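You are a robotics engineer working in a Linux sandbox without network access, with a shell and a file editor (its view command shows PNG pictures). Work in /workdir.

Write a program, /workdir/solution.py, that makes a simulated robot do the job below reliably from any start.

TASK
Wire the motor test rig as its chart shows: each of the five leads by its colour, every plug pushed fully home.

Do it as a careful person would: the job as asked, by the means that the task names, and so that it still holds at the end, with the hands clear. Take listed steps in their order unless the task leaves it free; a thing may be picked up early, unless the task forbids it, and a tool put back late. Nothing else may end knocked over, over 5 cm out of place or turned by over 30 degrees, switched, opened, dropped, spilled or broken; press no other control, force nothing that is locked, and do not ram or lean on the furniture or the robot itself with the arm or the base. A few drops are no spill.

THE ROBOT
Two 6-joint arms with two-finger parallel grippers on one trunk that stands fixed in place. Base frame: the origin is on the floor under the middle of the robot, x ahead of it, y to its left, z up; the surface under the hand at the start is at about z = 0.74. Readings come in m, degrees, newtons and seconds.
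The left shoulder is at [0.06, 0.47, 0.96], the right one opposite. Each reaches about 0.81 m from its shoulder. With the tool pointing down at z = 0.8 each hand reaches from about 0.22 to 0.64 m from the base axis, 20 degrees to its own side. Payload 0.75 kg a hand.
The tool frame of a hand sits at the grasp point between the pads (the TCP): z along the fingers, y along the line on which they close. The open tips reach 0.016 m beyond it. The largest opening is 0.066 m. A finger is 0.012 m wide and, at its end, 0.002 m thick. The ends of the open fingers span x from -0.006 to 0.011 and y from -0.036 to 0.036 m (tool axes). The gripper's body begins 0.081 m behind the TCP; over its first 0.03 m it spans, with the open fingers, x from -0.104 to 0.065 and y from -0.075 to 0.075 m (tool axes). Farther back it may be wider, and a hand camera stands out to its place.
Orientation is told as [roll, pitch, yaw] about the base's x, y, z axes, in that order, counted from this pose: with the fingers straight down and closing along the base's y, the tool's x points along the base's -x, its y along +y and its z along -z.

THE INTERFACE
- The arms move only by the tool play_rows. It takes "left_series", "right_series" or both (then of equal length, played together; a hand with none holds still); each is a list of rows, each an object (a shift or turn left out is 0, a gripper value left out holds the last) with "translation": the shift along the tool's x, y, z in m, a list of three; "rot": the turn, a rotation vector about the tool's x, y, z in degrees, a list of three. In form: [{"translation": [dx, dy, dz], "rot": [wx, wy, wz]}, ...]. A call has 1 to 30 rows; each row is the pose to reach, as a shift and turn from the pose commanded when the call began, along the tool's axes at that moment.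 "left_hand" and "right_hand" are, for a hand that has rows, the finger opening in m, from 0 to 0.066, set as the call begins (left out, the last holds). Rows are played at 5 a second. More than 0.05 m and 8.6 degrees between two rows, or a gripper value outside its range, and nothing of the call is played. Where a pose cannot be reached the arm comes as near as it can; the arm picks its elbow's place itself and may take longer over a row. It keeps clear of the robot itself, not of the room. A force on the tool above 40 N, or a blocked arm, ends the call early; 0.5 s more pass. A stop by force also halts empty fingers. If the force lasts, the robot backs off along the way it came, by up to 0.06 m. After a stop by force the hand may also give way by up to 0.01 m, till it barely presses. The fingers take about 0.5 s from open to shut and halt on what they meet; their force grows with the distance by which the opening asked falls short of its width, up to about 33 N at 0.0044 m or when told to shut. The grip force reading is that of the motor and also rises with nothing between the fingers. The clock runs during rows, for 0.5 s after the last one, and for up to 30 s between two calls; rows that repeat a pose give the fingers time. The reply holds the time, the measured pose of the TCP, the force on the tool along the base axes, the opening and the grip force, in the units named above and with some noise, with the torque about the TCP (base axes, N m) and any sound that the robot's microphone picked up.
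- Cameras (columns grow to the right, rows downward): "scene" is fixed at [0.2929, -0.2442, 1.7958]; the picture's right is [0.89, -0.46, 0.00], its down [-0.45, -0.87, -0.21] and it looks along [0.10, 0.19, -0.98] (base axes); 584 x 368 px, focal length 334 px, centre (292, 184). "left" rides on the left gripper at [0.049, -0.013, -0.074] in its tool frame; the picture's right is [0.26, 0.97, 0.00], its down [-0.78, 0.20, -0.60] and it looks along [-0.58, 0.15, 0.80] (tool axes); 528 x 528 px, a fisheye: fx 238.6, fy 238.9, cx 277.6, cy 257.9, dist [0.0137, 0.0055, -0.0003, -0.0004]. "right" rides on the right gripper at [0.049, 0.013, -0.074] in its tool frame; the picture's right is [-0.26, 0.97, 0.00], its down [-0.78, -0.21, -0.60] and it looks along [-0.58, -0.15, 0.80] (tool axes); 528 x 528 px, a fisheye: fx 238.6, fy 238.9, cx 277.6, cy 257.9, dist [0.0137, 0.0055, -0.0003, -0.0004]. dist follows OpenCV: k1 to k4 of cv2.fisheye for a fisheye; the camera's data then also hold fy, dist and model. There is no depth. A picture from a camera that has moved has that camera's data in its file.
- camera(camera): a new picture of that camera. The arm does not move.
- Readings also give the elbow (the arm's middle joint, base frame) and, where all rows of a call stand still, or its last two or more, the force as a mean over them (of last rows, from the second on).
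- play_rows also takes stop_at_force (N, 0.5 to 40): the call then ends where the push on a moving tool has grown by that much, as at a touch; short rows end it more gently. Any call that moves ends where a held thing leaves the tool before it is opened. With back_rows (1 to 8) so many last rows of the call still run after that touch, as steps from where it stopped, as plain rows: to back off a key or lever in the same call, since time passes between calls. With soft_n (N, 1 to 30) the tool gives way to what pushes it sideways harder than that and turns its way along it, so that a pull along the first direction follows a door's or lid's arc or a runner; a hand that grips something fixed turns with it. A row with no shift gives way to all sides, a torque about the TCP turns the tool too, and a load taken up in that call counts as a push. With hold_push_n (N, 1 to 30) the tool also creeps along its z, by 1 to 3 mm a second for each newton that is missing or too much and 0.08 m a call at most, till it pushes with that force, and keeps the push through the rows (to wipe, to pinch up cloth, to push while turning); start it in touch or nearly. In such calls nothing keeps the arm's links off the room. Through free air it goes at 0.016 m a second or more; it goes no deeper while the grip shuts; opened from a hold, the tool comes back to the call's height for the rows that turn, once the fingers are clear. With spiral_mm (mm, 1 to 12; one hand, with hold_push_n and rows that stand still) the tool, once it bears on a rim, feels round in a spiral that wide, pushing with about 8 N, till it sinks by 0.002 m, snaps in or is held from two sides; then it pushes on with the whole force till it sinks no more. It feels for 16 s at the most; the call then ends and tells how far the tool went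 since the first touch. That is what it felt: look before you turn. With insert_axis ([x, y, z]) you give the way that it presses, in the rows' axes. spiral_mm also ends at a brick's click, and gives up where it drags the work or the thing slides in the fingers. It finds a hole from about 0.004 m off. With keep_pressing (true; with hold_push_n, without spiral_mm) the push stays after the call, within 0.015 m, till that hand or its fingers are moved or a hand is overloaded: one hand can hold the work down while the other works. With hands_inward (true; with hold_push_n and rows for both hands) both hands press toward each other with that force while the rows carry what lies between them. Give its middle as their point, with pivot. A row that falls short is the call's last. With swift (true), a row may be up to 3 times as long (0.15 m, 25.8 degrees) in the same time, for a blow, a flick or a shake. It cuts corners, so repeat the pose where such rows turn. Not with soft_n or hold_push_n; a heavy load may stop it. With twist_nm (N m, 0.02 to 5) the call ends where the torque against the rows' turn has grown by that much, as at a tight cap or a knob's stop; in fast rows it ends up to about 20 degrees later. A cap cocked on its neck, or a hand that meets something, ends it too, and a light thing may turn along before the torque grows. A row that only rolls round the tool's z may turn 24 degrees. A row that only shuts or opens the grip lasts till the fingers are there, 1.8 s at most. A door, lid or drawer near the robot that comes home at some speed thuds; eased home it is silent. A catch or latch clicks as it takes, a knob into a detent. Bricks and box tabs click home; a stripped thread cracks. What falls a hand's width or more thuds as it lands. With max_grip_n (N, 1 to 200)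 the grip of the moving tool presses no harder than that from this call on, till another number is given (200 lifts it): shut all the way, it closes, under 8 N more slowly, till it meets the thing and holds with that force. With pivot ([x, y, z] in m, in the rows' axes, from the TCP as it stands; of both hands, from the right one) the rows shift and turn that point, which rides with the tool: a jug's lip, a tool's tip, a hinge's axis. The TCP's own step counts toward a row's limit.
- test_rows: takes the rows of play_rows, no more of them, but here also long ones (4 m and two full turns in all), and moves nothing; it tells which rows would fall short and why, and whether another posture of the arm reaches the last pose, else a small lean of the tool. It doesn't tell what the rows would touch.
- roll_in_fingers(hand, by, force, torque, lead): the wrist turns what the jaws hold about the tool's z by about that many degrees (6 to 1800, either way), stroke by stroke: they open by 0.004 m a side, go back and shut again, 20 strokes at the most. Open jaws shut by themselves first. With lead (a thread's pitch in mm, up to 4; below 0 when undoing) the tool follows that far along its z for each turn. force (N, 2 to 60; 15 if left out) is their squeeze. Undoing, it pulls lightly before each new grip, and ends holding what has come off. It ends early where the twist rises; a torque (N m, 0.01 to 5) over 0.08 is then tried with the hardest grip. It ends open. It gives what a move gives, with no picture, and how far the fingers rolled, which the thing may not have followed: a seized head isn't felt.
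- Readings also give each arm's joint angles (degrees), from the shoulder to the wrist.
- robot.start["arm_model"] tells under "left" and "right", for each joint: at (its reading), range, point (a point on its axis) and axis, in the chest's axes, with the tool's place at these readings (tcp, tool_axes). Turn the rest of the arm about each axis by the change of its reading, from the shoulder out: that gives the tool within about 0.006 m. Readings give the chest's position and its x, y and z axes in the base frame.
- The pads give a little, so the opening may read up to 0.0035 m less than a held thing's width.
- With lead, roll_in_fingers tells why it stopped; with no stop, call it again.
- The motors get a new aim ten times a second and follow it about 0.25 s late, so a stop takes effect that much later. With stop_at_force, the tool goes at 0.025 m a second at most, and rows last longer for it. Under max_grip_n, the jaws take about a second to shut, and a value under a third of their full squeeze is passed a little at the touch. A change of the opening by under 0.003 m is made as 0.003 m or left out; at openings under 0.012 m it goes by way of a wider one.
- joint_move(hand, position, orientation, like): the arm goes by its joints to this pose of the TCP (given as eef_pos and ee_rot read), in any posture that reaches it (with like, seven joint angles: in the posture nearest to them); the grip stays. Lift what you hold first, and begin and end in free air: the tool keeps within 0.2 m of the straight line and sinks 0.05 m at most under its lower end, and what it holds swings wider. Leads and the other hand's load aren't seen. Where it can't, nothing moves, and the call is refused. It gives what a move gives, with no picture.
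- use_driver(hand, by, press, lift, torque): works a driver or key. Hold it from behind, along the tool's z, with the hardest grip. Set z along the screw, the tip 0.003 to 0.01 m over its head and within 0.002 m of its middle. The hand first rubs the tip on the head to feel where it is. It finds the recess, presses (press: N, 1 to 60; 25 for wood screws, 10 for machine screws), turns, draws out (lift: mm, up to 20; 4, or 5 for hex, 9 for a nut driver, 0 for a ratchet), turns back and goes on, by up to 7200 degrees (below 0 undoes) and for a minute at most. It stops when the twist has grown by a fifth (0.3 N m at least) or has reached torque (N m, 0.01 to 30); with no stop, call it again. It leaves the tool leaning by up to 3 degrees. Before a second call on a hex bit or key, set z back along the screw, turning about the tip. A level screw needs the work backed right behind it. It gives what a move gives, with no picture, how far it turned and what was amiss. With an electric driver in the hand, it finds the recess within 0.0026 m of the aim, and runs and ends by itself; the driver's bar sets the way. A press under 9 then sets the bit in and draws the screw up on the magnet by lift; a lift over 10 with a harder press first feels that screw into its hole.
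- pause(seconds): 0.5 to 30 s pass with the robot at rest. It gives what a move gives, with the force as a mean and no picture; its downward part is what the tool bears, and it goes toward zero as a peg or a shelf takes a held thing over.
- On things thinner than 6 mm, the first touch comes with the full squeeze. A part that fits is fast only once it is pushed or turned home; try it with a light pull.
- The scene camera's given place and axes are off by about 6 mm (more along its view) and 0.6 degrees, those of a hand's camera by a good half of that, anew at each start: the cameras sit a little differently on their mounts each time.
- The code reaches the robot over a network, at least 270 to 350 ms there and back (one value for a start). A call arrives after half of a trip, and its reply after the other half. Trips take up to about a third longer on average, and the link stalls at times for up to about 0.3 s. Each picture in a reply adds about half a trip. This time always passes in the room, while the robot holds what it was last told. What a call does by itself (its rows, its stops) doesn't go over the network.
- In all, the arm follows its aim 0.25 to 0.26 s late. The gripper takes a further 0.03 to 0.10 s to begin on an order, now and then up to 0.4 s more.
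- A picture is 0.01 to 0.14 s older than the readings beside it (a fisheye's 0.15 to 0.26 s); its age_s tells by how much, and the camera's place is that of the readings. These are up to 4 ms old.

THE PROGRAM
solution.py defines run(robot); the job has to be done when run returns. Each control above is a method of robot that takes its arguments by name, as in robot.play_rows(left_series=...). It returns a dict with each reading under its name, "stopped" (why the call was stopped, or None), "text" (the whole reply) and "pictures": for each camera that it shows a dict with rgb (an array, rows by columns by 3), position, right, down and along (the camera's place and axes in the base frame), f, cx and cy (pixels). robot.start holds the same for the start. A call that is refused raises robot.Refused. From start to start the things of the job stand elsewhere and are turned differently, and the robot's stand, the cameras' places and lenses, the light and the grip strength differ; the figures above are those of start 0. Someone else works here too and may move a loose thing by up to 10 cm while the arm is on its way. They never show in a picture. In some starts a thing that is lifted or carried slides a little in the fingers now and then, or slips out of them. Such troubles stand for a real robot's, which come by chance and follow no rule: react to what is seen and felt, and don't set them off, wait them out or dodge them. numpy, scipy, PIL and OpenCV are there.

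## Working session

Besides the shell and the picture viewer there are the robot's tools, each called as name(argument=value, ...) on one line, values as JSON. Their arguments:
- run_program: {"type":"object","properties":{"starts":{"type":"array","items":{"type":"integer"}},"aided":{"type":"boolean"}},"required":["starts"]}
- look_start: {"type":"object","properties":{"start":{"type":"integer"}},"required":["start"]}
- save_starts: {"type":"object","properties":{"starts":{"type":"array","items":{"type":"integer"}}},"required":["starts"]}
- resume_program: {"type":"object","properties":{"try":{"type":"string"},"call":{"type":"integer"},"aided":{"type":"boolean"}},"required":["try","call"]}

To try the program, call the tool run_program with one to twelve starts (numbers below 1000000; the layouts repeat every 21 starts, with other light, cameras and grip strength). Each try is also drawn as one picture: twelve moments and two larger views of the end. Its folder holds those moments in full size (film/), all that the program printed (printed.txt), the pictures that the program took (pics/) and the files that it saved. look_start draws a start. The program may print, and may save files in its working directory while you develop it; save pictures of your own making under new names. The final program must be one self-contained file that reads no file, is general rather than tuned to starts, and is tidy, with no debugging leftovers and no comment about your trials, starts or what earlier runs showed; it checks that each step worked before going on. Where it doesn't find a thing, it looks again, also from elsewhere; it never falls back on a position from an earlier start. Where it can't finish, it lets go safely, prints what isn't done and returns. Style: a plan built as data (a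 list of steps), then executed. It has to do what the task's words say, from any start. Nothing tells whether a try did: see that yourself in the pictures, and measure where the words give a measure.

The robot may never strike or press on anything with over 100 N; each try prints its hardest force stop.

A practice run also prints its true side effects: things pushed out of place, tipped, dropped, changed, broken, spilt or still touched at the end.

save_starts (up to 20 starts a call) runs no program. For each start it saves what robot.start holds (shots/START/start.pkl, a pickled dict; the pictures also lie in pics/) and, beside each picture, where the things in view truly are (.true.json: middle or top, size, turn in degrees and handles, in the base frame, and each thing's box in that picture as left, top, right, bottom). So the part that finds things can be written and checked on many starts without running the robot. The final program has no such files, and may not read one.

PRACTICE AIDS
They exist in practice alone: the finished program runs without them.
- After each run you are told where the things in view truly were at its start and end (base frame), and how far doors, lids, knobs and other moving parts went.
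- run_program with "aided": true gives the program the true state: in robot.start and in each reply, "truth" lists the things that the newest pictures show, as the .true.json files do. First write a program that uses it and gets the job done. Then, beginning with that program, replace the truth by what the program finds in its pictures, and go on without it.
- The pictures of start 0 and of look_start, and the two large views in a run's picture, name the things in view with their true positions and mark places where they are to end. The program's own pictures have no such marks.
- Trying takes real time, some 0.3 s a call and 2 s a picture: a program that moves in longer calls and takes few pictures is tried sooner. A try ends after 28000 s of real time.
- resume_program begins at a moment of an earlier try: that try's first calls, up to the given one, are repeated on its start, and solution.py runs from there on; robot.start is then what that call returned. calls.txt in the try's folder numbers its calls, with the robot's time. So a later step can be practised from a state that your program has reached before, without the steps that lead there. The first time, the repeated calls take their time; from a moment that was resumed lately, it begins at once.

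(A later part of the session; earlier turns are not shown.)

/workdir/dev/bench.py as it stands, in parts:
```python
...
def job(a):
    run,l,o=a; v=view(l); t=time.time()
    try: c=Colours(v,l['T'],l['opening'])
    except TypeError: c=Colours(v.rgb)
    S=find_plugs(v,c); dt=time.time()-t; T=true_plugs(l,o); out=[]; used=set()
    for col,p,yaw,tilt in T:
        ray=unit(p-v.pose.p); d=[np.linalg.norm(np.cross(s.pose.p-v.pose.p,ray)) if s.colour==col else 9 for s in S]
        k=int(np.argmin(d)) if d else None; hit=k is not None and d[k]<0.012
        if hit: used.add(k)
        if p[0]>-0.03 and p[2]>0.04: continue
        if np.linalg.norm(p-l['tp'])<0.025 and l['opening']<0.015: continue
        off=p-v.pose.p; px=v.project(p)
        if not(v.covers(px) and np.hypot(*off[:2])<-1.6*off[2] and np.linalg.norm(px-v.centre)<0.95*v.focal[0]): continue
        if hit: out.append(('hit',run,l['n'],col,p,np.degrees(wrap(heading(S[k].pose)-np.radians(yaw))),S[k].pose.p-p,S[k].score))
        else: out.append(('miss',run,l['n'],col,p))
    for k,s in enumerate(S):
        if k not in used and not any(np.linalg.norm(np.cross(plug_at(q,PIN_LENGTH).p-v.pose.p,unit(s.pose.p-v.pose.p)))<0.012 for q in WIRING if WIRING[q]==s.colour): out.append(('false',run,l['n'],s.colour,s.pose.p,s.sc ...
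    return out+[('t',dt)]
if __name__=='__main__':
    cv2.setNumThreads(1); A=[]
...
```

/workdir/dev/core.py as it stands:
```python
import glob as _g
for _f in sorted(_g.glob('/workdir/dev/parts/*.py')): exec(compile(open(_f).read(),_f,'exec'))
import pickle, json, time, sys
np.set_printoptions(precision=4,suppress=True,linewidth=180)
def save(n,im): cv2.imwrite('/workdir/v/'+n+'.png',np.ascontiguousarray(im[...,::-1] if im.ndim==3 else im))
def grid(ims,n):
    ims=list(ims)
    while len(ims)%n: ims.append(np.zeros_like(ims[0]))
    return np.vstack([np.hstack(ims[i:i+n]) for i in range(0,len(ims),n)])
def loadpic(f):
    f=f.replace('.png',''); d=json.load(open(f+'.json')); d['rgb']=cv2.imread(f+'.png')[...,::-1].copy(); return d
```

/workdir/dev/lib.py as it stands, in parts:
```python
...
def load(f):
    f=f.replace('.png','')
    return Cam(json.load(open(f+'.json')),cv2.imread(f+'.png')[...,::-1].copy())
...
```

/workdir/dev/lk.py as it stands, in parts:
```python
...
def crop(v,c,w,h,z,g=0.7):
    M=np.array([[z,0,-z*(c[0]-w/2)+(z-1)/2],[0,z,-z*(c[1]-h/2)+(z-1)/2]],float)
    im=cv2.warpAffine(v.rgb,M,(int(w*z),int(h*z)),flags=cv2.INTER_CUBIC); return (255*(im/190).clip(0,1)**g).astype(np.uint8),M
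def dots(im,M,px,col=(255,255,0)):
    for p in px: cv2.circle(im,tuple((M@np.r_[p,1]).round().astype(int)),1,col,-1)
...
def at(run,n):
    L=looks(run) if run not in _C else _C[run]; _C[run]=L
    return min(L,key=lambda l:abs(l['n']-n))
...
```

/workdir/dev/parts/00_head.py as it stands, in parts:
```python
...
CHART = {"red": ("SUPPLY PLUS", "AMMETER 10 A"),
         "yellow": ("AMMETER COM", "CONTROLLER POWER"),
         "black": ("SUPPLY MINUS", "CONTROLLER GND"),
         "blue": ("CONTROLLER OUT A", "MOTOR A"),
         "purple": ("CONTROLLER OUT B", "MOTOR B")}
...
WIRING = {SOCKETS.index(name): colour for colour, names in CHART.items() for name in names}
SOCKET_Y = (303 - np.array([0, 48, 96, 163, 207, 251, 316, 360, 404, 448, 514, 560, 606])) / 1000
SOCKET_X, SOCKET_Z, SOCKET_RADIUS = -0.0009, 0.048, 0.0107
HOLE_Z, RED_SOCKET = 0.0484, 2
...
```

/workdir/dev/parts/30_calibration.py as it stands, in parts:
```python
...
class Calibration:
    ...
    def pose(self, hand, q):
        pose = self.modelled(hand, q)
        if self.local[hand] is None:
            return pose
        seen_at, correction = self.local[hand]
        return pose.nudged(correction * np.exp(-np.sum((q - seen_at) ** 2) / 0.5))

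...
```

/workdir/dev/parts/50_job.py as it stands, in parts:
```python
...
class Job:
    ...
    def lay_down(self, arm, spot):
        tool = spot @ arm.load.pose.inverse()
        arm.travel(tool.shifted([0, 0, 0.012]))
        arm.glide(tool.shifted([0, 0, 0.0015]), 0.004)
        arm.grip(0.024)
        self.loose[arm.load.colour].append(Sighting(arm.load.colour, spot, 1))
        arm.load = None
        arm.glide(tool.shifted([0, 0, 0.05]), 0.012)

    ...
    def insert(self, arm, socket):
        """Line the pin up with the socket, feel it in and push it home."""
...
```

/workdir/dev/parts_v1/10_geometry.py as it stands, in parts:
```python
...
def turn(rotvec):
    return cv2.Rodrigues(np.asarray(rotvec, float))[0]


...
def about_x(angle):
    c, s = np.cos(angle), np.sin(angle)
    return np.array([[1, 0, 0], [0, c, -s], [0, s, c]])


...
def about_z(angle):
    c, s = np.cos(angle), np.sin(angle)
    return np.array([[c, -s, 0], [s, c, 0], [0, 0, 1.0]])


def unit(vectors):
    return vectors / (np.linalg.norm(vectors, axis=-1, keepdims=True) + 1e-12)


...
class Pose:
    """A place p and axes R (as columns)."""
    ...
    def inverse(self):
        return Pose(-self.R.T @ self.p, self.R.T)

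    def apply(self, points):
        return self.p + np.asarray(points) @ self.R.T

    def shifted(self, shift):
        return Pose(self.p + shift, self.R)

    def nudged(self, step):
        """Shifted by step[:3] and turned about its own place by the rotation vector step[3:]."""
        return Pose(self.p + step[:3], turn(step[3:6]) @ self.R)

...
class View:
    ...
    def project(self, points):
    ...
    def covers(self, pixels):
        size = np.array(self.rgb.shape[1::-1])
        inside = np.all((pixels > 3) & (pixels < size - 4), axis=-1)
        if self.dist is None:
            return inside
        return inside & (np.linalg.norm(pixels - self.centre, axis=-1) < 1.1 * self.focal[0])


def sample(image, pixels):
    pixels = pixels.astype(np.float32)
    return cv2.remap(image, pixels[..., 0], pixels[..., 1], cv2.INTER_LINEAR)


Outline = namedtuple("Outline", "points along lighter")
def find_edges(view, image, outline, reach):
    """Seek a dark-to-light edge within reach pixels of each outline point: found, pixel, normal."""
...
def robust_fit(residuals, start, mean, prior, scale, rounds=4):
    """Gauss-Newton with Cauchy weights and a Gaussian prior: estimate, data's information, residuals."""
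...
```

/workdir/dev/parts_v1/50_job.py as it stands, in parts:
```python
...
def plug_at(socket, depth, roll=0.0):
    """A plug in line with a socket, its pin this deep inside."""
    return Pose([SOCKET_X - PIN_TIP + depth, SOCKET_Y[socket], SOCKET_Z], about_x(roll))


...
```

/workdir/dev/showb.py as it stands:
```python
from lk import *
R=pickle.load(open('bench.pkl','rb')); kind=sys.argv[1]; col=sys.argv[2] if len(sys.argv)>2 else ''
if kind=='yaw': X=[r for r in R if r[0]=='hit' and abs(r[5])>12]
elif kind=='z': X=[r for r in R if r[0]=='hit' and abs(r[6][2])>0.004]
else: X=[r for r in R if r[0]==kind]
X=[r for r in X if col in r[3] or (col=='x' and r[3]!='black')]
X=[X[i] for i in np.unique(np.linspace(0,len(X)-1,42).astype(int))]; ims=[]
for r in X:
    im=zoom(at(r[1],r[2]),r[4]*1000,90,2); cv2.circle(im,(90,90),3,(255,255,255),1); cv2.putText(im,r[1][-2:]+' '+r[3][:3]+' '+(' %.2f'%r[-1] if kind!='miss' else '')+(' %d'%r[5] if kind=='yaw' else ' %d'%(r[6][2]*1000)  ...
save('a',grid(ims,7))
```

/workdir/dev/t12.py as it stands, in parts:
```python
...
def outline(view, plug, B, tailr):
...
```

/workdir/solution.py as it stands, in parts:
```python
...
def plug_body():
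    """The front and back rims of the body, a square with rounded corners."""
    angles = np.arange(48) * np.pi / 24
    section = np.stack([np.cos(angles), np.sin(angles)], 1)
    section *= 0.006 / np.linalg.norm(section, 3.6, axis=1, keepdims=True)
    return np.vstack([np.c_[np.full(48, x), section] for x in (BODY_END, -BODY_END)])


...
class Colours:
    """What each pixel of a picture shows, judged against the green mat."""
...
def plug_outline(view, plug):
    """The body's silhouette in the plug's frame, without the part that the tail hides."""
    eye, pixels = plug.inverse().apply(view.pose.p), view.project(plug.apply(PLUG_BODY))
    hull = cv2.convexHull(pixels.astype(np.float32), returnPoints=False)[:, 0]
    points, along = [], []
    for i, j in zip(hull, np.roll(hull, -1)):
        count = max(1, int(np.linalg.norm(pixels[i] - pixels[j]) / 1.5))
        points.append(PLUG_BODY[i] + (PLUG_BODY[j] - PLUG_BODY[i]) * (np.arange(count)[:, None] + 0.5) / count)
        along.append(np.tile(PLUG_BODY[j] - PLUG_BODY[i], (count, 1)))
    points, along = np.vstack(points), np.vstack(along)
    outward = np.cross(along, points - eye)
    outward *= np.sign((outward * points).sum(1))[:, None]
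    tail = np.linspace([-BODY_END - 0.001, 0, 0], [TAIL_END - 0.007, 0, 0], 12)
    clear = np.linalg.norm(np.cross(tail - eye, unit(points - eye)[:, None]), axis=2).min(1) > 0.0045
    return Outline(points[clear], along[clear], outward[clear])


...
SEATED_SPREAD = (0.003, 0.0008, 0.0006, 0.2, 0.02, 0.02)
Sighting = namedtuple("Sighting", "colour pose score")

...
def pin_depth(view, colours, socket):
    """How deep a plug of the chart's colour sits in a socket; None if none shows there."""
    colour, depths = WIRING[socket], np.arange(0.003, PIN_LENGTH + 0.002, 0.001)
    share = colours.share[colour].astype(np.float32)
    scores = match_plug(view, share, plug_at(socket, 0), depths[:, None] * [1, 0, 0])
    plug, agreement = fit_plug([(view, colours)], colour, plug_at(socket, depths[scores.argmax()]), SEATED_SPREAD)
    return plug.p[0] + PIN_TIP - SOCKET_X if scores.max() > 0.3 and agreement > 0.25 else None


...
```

View /workdir/v/a.png

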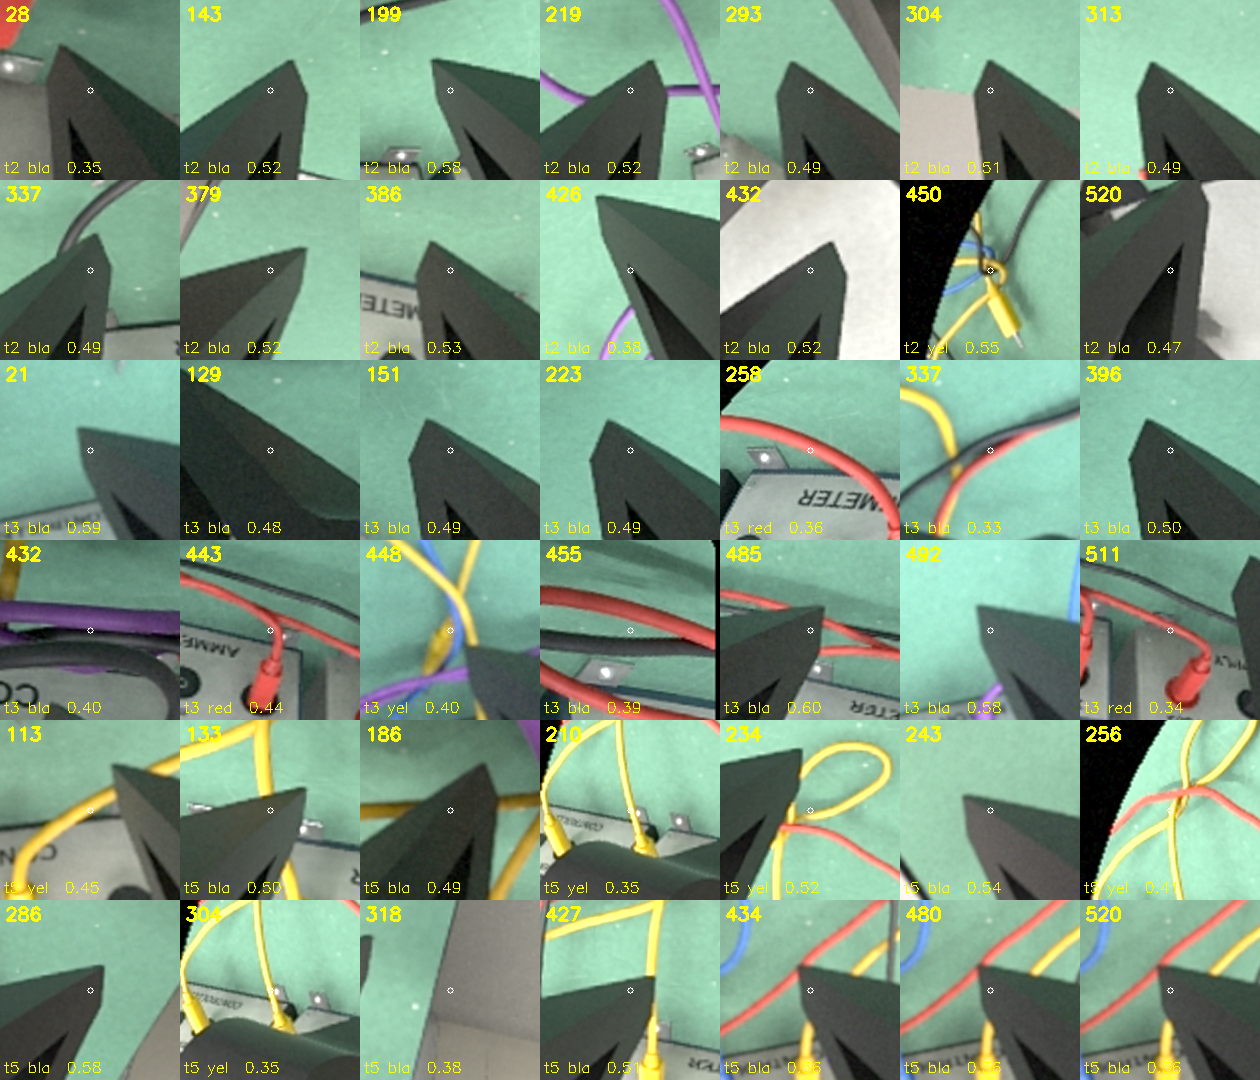

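```bash
cd /workdir/dev; cp -r parts parts_v2; cat > parts/35_plugs.py <<'E'


# ---------------------------------------------------------------- seeing the plugs

# A plug's frame: the origin in the middle of its body, x toward the pin.
BODY_END, PIN_TIP, TAIL_END, LYING_Z = 0.0133, 0.027, -0.021, 0.006
PIN_LENGTH = PIN_TIP - BODY_END

# Hues as (log red/green, log blue/green) against the mat's, and the mix of channels that shows each lead best.
HUES = {"red": (1.35, 0.08), "yellow": (0.55, -0.75), "blue": (-0.08, 0.7), "purple": (0.9, 0.9),
        "mat": (0, 0), "grey": (0.42, 0.18), "steel": (0.2, 0.36)}
TINTS = {"red": (1, -1, 0), "yellow": (0.6, 0.4, -1), "blue": (-0.3, -0.7, 1), "purple": (0.3, -1, 0.7),
         "black": (0, -1, 0)}


def plug_body():
    """The front and back rims of the body, a square with rounded corners."""
    angles = np.arange(48) * np.pi / 24
    section = np.stack([np.cos(angles), np.sin(angles)], 1)
    section *= 0.006 / np.linalg.norm(section, 3.6, axis=1, keepdims=True)
    return np.vstack([np.c_[np.full(48, x), section] for x in (BODY_END, -BODY_END)])


PLUG_BODY = plug_body()


def finger_mask(view, opening):
    """The pixels that the fingers take up; the view is in the tool frame."""
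    mask, back = np.zeros(view.rgb.shape[:2], np.uint8), np.linspace(0, 0.08, 9)
    corners = np.vstack([np.c_[x, y + opening / 2, 0.016 - back] for x in (0.0096 + 0.21 * back, -0.0007 - 0.1 * back)
                         for y in (0 * back, 0.0016 + 0.43 * back)])
    for side in (1, -1):
        cv2.fillConvexPoly(mask, cv2.convexHull(view.project(corners * [1, side, 1]).round().astype(np.int32)), 1)
    return cv2.dilate(mask, np.ones((5, 5))).astype(np.float32)


class Photo:
    """A view, and how much each pixel shows of each lead, of the fingers and of the bare background."""

    def __init__(self, view, fingers):
        self.view, self.fingers = view, fingers
        rgb = cv2.GaussianBlur(view.rgb.astype(np.float32), (0, 0), 0.6)
        green = (rgb[..., 1] > 1.25 * rgb[..., 0] + 3) & (rgb[..., 1] > rgb[..., 2]) & (fingers == 0)
        mat = np.median(rgb[green], 0) if green.sum() > 500 else np.float32([85, 130, 103])
        self.level = (rgb + 8) / (mat + 8)
        hue = np.log(self.level[..., ::2] / self.level[..., 1:2])
        near = {name: np.exp(-np.linalg.norm(hue - np.float32(h), axis=2) / 0.06) for name, h in HUES.items()}
        total = sum(near.values()) + 1e-30
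        self.share = {name: near[name] / total * (1 - fingers) for name in CHART if name in near}
        weight = np.float32(green) + 1e-4
        around = cv2.GaussianBlur(self.level[..., 1] * weight, (0, 0), 10) / cv2.GaussianBlur(weight, (0, 0), 10)
        dark = np.clip((0.68 - self.level[..., 1] / np.maximum(around, 0.35)) / 0.16, 0, 1)
        self.share["black"] = dark * (1 - fingers - sum(self.share.values()))
        self.leads = sum(self.share.values())
        self.bare = 1 - fingers - self.leads

    def edge_image(self, colour, inside):
        """Dark where this colour is, scaled by those of some pixels that show it."""
        tint = self.level @ np.float32(TINTS[colour])
        own = np.average(sample(tint, inside[None]), weights=sample(self.share[colour], inside[None]) + 1e-3)
        span = -own if colour == "black" else own
        return np.clip(30 + 100 * (own - tint) / max(span, 0.1), 0, None)

    def unobscured(self, colour, outline):
        """Which points of an outline have neither a finger nor a lead of another colour at them."""
        others = self.fingers + sum(self.share[c] for c in CHART if c not in (colour, "black"))
        across = np.array([-0.001, 0, 0.001])[:, None, None] * unit(outline.lighter)
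        return sample(others, self.view.project(outline.points + across)).max(0) < 0.5


def plug_outline(view, plug):
    """The body's silhouette in the plug's frame, without the part that the tail hides."""
    eye, pixels = plug.inverse().apply(view.pose.p), view.project(plug.apply(PLUG_BODY))
    hull = cv2.convexHull(pixels.astype(np.float32), returnPoints=False)[:, 0]
    starts, along = PLUG_BODY[hull], PLUG_BODY[np.roll(hull, -1)] - PLUG_BODY[hull]
    counts = np.maximum(np.linalg.norm(pixels[np.roll(hull, -1)] - pixels[hull], axis=1) // 1.5, 1).astype(int)
    fractions = np.concatenate([(np.arange(count) + 0.5) / count for count in counts])
    along = np.repeat(along, counts, 0)
    points = np.repeat(starts, counts, 0) + fractions[:, None] * along
    outward = np.cross(along, points - eye)
    outward *= np.sign((outward * points).sum(1))[:, None]
    tail = np.linspace([-BODY_END - 0.001, 0, 0], [TAIL_END - 0.007, 0, 0], 12)
    clear = np.linalg.norm(np.cross(tail - eye, unit(points - eye)[:, None]), axis=2).min(1) > 0.0045
    return Outline(points[clear], along[clear], outward[clear])


def fit_plug(photos, colour, guess, spread, reaches=(4, 3, 2), usable=Photo.unobscured):
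    """Fit a plug to its outline in some photos: its pose and the share of the outline in sight that agrees.

    spread tells how far it may lie from the guess, along and about its own axes. A seventh
    unknown is the fraction of a pixel by which its colour bleeds outward.
    """
    def moved(step):
        return guess @ Pose(step[:3], turn(step[3:6]))

    inside = guess.apply(np.linspace([-0.008, 0, 0.003], [0.008, 0, 0.003], 15))
    images = [photo.edge_image(colour, photo.view.project(inside)) for photo in photos]
    step, prior = np.zeros(7), np.diag(np.r_[spread, 0.15] ** -2)
    for reach in reaches:
        plug, edges, sought = moved(step), [], 0
        for photo, image in zip(photos, images):
            points, along, outward = plug_outline(photo.view, plug)
            placed = Outline(plug.apply(points), along @ plug.R.T, outward @ plug.R.T)
            found, pixels, normals = find_edges(photo.view, image, placed, reach)
            wanted = usable(photo, colour, placed)
            found, sought = found & wanted, sought + max(wanted.sum(), 0.4 * len(points))
            edges.append((photo.view, points[found], pixels[found], normals[found]))

        def misses(x):
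            return x[6] + np.concatenate([((view.project(moved(x).apply(points)) - pixels) * normals).sum(1)
                                          for view, points, pixels, normals in edges])

        step, _, left_over = robust_fit(misses, step, 0, prior, 0.25 * reach, rounds=3)
    return moved(step), np.sum(np.abs(left_over) < 0.7) / max(sought, 1)


def match_plug(photo, colour, plug, shifts):
    """How well a plug, shifted by each of shifts, fits a patch of its colour; hidden parts count for nothing."""
    points, _, outward = (column[::2] for column in plug_outline(photo.view, plug))
    inner, outer = np.vstack([points - 0.0018 * unit(outward), points * [0.8, 0.2, 0.2]]), points + 0.0025 * unit(outward)
    tail = np.linspace([-BODY_END - 0.003, 0, 0], [TAIL_END - 0.005, 0, 0], 6)
    nose = np.array([[BODY_END + x, y, -0.003] for x in (0.009, 0.012) for y in (-0.004, 0, 0.004)])

    def mean(image, places):
        return sample(image, photo.view.project(plug.apply(places) + shifts[:, None])).mean(1)

    own = photo.share[colour]
    fill = own - 1.3 * photo.bare
    return 0.75 * mean(fill, inner) + 0.25 * mean(fill, tail) - 0.7 * mean(own, outer) - 0.4 * mean(own, nose)


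def lying(x, y, yaw, z=LYING_Z):
    return Pose([x, y, z], about_z(yaw))


def heading(plug):
    return np.arctan2(plug.R[1, 0], plug.R[0, 0])


MAT_CELL = 0.002
MAT = np.stack(np.meshgrid(np.arange(-0.37, -0.004, MAT_CELL), np.arange(-0.56, 0.56, MAT_CELL), [LYING_Z],
                           indexing="ij"), -1)[:, :, 0]
LYING_SPREAD = (0.004, 0.004, 0.0005, 0.05, 0.02, 0.15)
PROPPED_SPREAD = (0.008, 0.008, 0.008, 0.1, 0.15, 0.15)
CLOSE_SPREAD = (0.004, 0.004, 0.002, 0.1, 0.08, 0.1)
HELD_SPREAD = (0.0012, 0.0004, 0.001, 0.005, 0.09, 0.005)
SEATED_SPREAD = (0.003, 0.0008, 0.0006, 0.2, 0.02, 0.02)
SHIFTS = np.mgrid[-0.006:0.0061:0.002, -0.006:0.0061:0.002, 0:1].reshape(3, -1).T
Sighting = namedtuple("Sighting", "colour pose score")


def mat_cell(plug):
    return tuple(np.clip((plug.p[:2] - MAT[0, 0, :2]) / MAT_CELL, 0, np.array(MAT.shape[:2]) - 1).astype(int))


def disc(diameter):
    size = int(round(diameter / MAT_CELL)) | 1
    return cv2.getStructuringElement(cv2.MORPH_ELLIPSE, (size, size))


def bar(yaw):
    """A filter the size of a plug's body, on the mat's cells."""
    along, across = np.tensordot(about_z(-yaw)[:2, :2], np.mgrid[-6:7, -6:7] * MAT_CELL, 1)
    inside = np.float32((np.abs(along) < 0.012) & (np.abs(across) < 0.005))
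    return inside / inside.sum()


def mat_in_sight(view):
    """The pixels of the mat's cells, and which of these are in the picture and not seen too aslant."""
    pixels, offset = view.project(MAT), MAT - view.pose.p
    return pixels, view.covers(pixels) & (np.hypot(offset[..., 0], offset[..., 1]) < -1.9 * offset[..., 2])


def find_plugs(photo):
    """The loose plugs in a photo."""
    pixels, usable = mat_in_sight(photo.view)
    bare, sightings = sample(photo.bare, pixels), []
    for colour in CHART:
        fill = (sample(photo.share[colour], pixels) - 1.3 * bare) * usable
        score = np.max([cv2.filter2D(fill, -1, bar(yaw)) for yaw in np.radians(np.arange(0, 180, 15))], 0)
        score = cv2.GaussianBlur(score, (0, 0), 1)
        peaks = (score == cv2.dilate(score, disc(0.02))) & (score > 0.3)
        for x, y, _ in MAT[peaks][np.argsort(-score[peaks])[:8]]:
            sighting = examine(photo, colour, [lying(x, y, yaw) for yaw in np.radians(np.arange(0, 360, 15))])
            if sighting.score > 0.3 and not any(s.colour == colour and same_place(s.pose, sighting.pose) for s in sightings):
                sightings.append(sighting)
    return sightings


def same_place(plug, other):
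    return np.linalg.norm(plug.p - other.p) < 0.015


def examine(photo, colour, guesses):
    """The best plug near any of these guesses. It lies on the mat unless its size says otherwise."""
    def best_of(plugs, shifts):
        scores = np.array([match_plug(photo, colour, plug, shifts) for plug in plugs])
        i, j = np.unravel_index(scores.argmax(), scores.shape)
        return plugs[i].shifted(shifts[j]), scores[i, j]

    guess, eye = best_of(guesses, SHIFTS)[0], photo.view.pose.p
    turned = [guess.nudged(np.r_[0, 0, 0, 0, 0, yaw]) for yaw in np.radians([-8, -4, 0, 4, 8])]
    guess, match = best_of(turned, SHIFTS / 2)
    if match < 0.2:
        return Sighting(colour, guess, 0)
    plug, agreement = fit_plug([photo], colour, guess, LYING_SPREAD)
    for rise in (0.008, 0.022, 0.04):
        if agreement < 0.7:
            raised = guess.shifted((eye - guess.p) * rise / (eye - guess.p)[2])
            propped, better = fit_plug([photo], colour, raised, PROPPED_SPREAD)
            if better > agreement + 0.15 and propped.p[2] > LYING_Z + 0.002:
                plug, agreement = propped, better
    return Sighting(colour, plug, max(match_plug(photo, colour, plug, SHIFTS[:1] * 0)[0], 0) ** 0.5 * agreement)


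def fit_held_plug(photo, colour, guess, opening):
    """Fit a plug between the fingers; the photo and the poses are in the tool frame."""
    def clear_of_fingers(photo, colour, outline):
        depths = np.arange(-0.02, 0.03 if colour == "black" else 0.0001, 0.001)
        probes = outline.points[:, None] + unit(outline.points - photo.view.pose.p)[:, None] * depths[:, None]
        x, y, back = probes[..., 0], np.abs(probes[..., 1]), 0.016 - probes[..., 2]
        return ~np.any((back > -0.0007) & (x < 0.0103 + 0.21 * back) & (x > -0.0014 - 0.1 * back) & (y > opening / 2), 1)

    return fit_plug([photo], colour, guess, HELD_SPREAD, (7, 5, 3, 2, 2), clear_of_fingers)


def plug_at(socket, depth, roll=0.0):
    """A plug in line with a socket, its pin this deep inside."""
    return Pose([SOCKET_X - PIN_TIP + depth, SOCKET_Y[socket], HOLE_Z], about_x(roll))


def pin_depth(photo, socket):
    """How deep a plug of the chart's colour sits in a socket; None if none shows there."""
    colour, depths = WIRING[socket], np.arange(0.003, PIN_LENGTH + 0.002, 0.001)
    scores = match_plug(photo, colour, plug_at(socket, 0), depths[:, None] * [1, 0, 0])
    plug, agreement = fit_plug([photo], colour, plug_at(socket, depths[scores.argmax()]), SEATED_SPREAD)
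    return plug.p[0] + PIN_TIP - SOCKET_X if scores.max() > 0.3 and agreement > 0.25 else None
E
cat >> lk.py <<'E'
def photo(l,tool=False):
    v=view(l); vt=v.at(l['T'].inverse()@v.pose); return Photo(vt if tool else v,finger_mask(vt,l['opening']))
E
python - <<'E'
s=open('/workdir/dev/bench.py').read()
s=s.replace("""    try: c=Colours(v,l['T'],l['opening'])
    except TypeError: c=Colours(v.rgb)
    S=find_plugs(v,c);""","""    c=photo(l); S=find_plugs(c);""").replace("        if hit: out.append(('hit'","        if not hit and c.fingers[int(px[1])-4:int(px[1])+5,int(px[0])-4:int(px[0])+5].any(): continue\n        if hit: out.append(('hit'")
open('/workdir/dev/bench.py','w').write(s)
E
OMP_NUM_THREADS=1 python bench.py; python showb.py miss
```

```text
292 looks; s each 0.44
red hit 46 miss 10 false 0 yaw med 0.7 >10: 2 >90: 1 z err>4: 7
yellow hit 66 miss 24 false 7 yaw med 1.0 >10: 5 >90: 2 z err>4: 6
black hit 37 miss 26 false 50 yaw med 0.6 >10: 4 >90: 4 z err>4: 0
blue hit 41 miss 0 false 0 yaw med 0.8 >10: 0 >90: 0 z err>4: 0
purple hit 51 miss 4 false 3 yaw med 0.8 >10: 4 >90: 4 z err>4: 8
```

View /workdir/v/a.png

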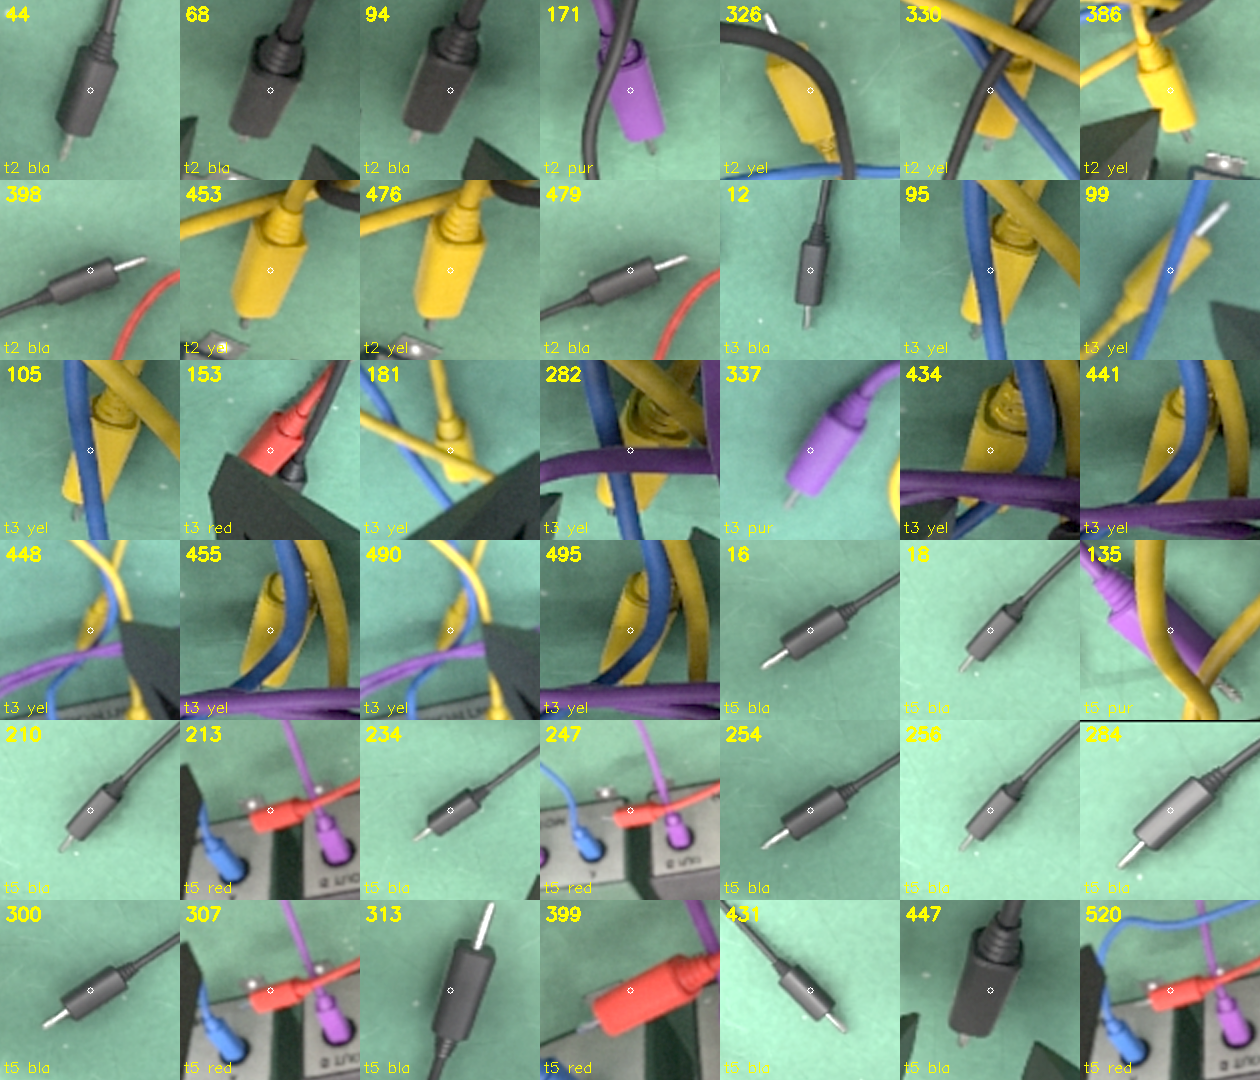

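```bash
cd /workdir/dev; python - <<'E'
f='parts/35_plugs.py'; s=open(f).read()
s=s.replace('''        dark = np.clip((0.68 - self.level[..., 1] / np.maximum(around, 0.35)) / 0.16, 0, 1)
''','''        darker_than = 0.66 + 0.3 * near["grey"] / total
        dark = np.clip((darker_than - self.level[..., 1] / np.maximum(around, 0.35)) / 0.16, 0, 1)
''')
s=s.replace('''        fill = (sample(photo.share[colour], pixels) - 1.3 * bare) * usable
        score = np.max([cv2.filter2D(fill, -1, bar(yaw)) for yaw in np.radians(np.arange(0, 180, 15))], 0)
        score = cv2.GaussianBlur(score, (0, 0), 1)
        peaks = (score == cv2.dilate(score, disc(0.02))) & (score > 0.3)
''','''        own = sample(photo.share[colour], pixels)
        fill = (own - 1.3 * bare) * usable
        score = np.max([cv2.filter2D(fill, -1, bar(yaw)) for yaw in np.radians(np.arange(0, 180, 15))], 0)
        score = cv2.GaussianBlur(score, (0, 0), 1) - cv2.blur(own, (21, 21))
        peaks = (score == cv2.dilate(score, disc(0.02))) & (score > 0.15)
''')
open(f,'w').write(s)
E
OMP_NUM_THREADS=1 python bench.py; python showb.py false
```

```text
292 looks; s each 0.51
red hit 48 miss 8 false 2 yaw med 0.7 >10: 1 >90: 0 z err>4: 9
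yellow hit 70 miss 20 false 11 yaw med 1.0 >10: 5 >90: 2 z err>4: 8
black hit 61 miss 2 false 86 yaw med 0.5 >10: 9 >90: 9 z err>4: 0
blue hit 41 miss 0 false 0 yaw med 0.8 >10: 0 >90: 0 z err>4: 0
purple hit 53 miss 2 false 7 yaw med 0.9 >10: 5 >90: 5 z err>4: 9
```

View /workdir/v/a.png

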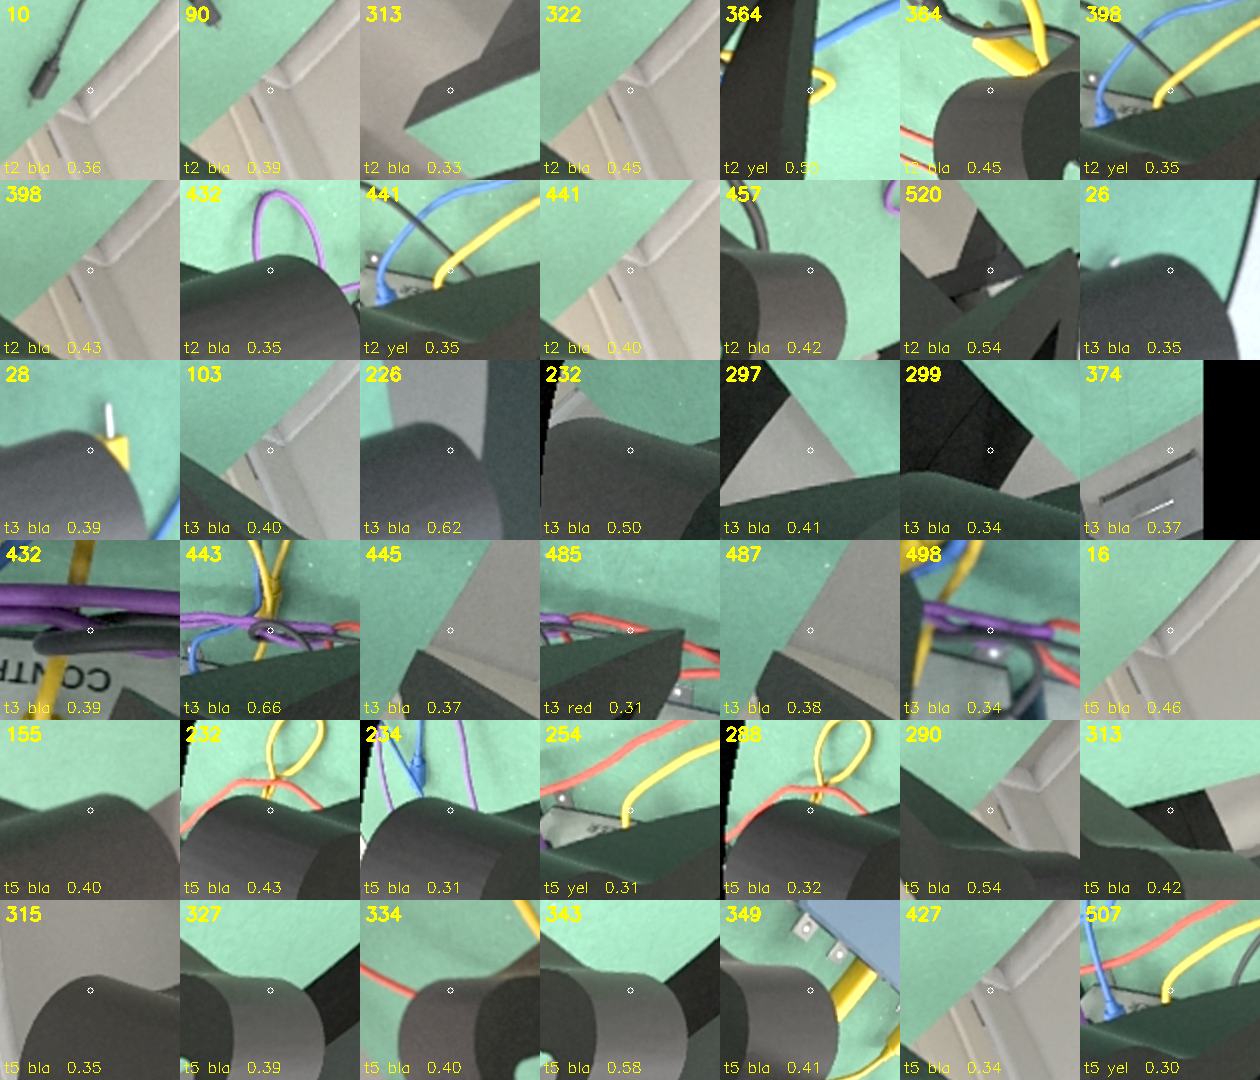

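```bash
cd /workdir/dev; python - <<'E'
f='parts/35_plugs.py'; s=open(f).read()
s=s.replace('''        self.bare = 1 - fingers - self.leads
''','''        self.bare = 1 - fingers - self.leads
        self.mat = self.bare * near["mat"] / total
''')
s=s.replace('''    return 0.75 * mean(fill, inner) + 0.25 * mean(fill, tail) - 0.7 * mean(own, outer) - 0.4 * mean(own, nose)
''','''    score = 0.75 * mean(fill, inner) + 0.25 * mean(fill, tail) - 0.7 * mean(own, outer) - 0.4 * mean(own, nose)
    return score - np.maximum(0.65 - mean(photo.mat, outer), 0) * 1.5 if colour == "black" else score
''')
s=s.replace('''    corners = np.vstack([np.c_[x, y + opening / 2, 0.016 - back] for x in (0.0096 + 0.21 * back, -0.0007 - 0.1 * back)
                         for y in (0 * back, 0.0016 + 0.43 * back)])
    for side in (1, -1):
        cv2.fillConvexPoly(mask, cv2.convexHull(view.project(corners * [1, side, 1]).round().astype(np.int32)), 1)
''','''    blade = np.vstack([np.c_[x, y, 0.016 - back] for x in (0.0096 + 0.21 * back, -0.0007 - 0.1 * back)
                       for y in (0 * back, 0.0016 + 0.43 * back)])
    root = np.mgrid[-0.01:0.0281:0.019, 0.01:0.0461:0.012, -0.07:-0.0399:0.015].reshape(3, -1).T
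    for side in (1, -1):
        for part in (blade, root):
            corners = view.project((part + [0, opening / 2, 0]) * [1, side, 1])
            cv2.fillConvexPoly(mask, cv2.convexHull(corners.round().astype(np.int32)), 1)
''')
open(f,'w').write(s)
E
OMP_NUM_THREADS=1 python bench.py; python - <<'E'
import pickle,numpy as np
R=pickle.load(open('/workdir/dev/bench.pkl','rb'))
for k in ('hit','false'): print(k,np.histogram([r[-1] for r in R if r[0]==k],np.arange(0.3,1.01,0.1))[0])
E
python showb.py yaw; python - <<'E'
import sys; sys.path.insert(0,'/workdir/dev')
from lk import *
a=cv2.imread('/workdir/v/a.png')[...,::-1]; ims=[]
for run,n in (('010_start5',343),('010_start3',26),('010_start5',232)):
    l=at(run,n); p=photo(l); im=(255*(p.view.rgb/200).clip(0,1)**0.6).astype(np.uint8); im[cv2.Canny(np.uint8(p.fingers*255),50,100)>0]=(255,255,0); ims.append(cv2.resize(im,(420,420)))
save('a',np.vstack([a,np.hstack(ims)]))
E
```

```text
292 looks; s each 0.48
red hit 47 miss 8 false 3 yaw med 0.6 >10: 0 >90: 0 z err>4: 8
yellow hit 69 miss 20 false 11 yaw med 1.0 >10: 4 >90: 1 z err>4: 7
black hit 61 miss 2 false 5 yaw med 0.5 >10: 9 >90: 9 z err>4: 0
blue hit 41 miss 0 false 0 yaw med 0.8 >10: 0 >90: 0 z err>4: 0
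purple hit 52 miss 3 false 7 yaw med 0.9 >10: 5 >90: 5 z err>4: 9
hit [12 59 62 45 39 38 15]
false [25  0  1  0  0  0  0]
```

View /workdir/v/a.png

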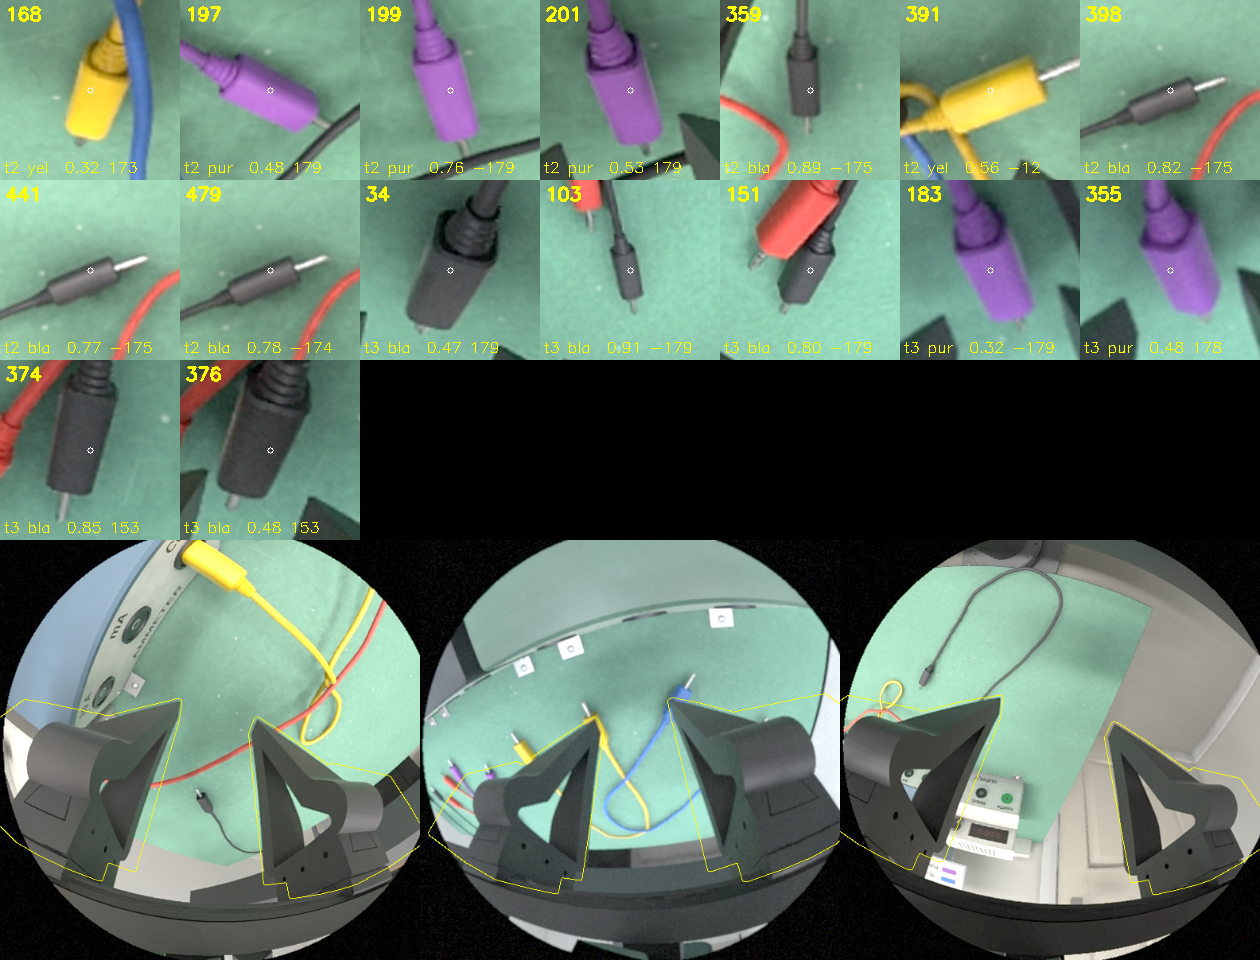

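```bash
cd /workdir/dev; cat > t26.py <<'E'
from lk import *
def overlay(p,colour,P,z=4,w=78):
    v=p.view; im,M=crop(v,v.project(P.p),w,w,z)
    pts,al,out=plug_outline(v,P); o=Outline(P.apply(pts),al@P.R.T,out@P.R.T)
    img=p.edge_image(colour,v.project(P.apply(np.linspace([-0.008,0,0.003],[0.008,0,0.003],15))))
    f,px,n=find_edges(v,img,o,2); u=p.unobscured(colour,o); r=((v.project(o.points)-px)*n).sum(1); pp=v.project(o.points)
    dots(im,M,pp[~u],(90,90,255)); dots(im,M,pp[u&~f],(255,0,0)); dots(im,M,pp[u&f&(abs(r)<0.7)],(0,255,0)); dots(im,M,pp[u&f&(abs(r)>=0.7)],(255,255,255))
    return im
if __name__=='__main__':
    R=pickle.load(open('bench.pkl','rb')); X=[r for r in R if r[0]=='hit' and r[-1]<0.5]; ims=[]
    for i in np.linspace(0,len(X)-1,16).astype(int):
        r=X[i]; l=at(r[1],r[2]); p=photo(l); s=min((s for s in find_plugs(p) if s.colour==r[3]),key=lambda s:np.linalg.norm(s.pose.p-r[4]))
        im=overlay(p,s.colour,s.pose); cv2.putText(im,f"{r[1][-1]}/{r[2]} {s.score:.2f} m{match_plug(p,s.colour,s.pose,SHIFTS[:1]*0)[0]:.2f} z{s.pose.p[2]*1000:.0f}/{r[4][2]*1000:.0f}",(5,20),0,0.6,(255,255,0),2); ims.append(im)
    save('a',grid(ims,4))
E
python t26.py
```

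```text
(no output)
```

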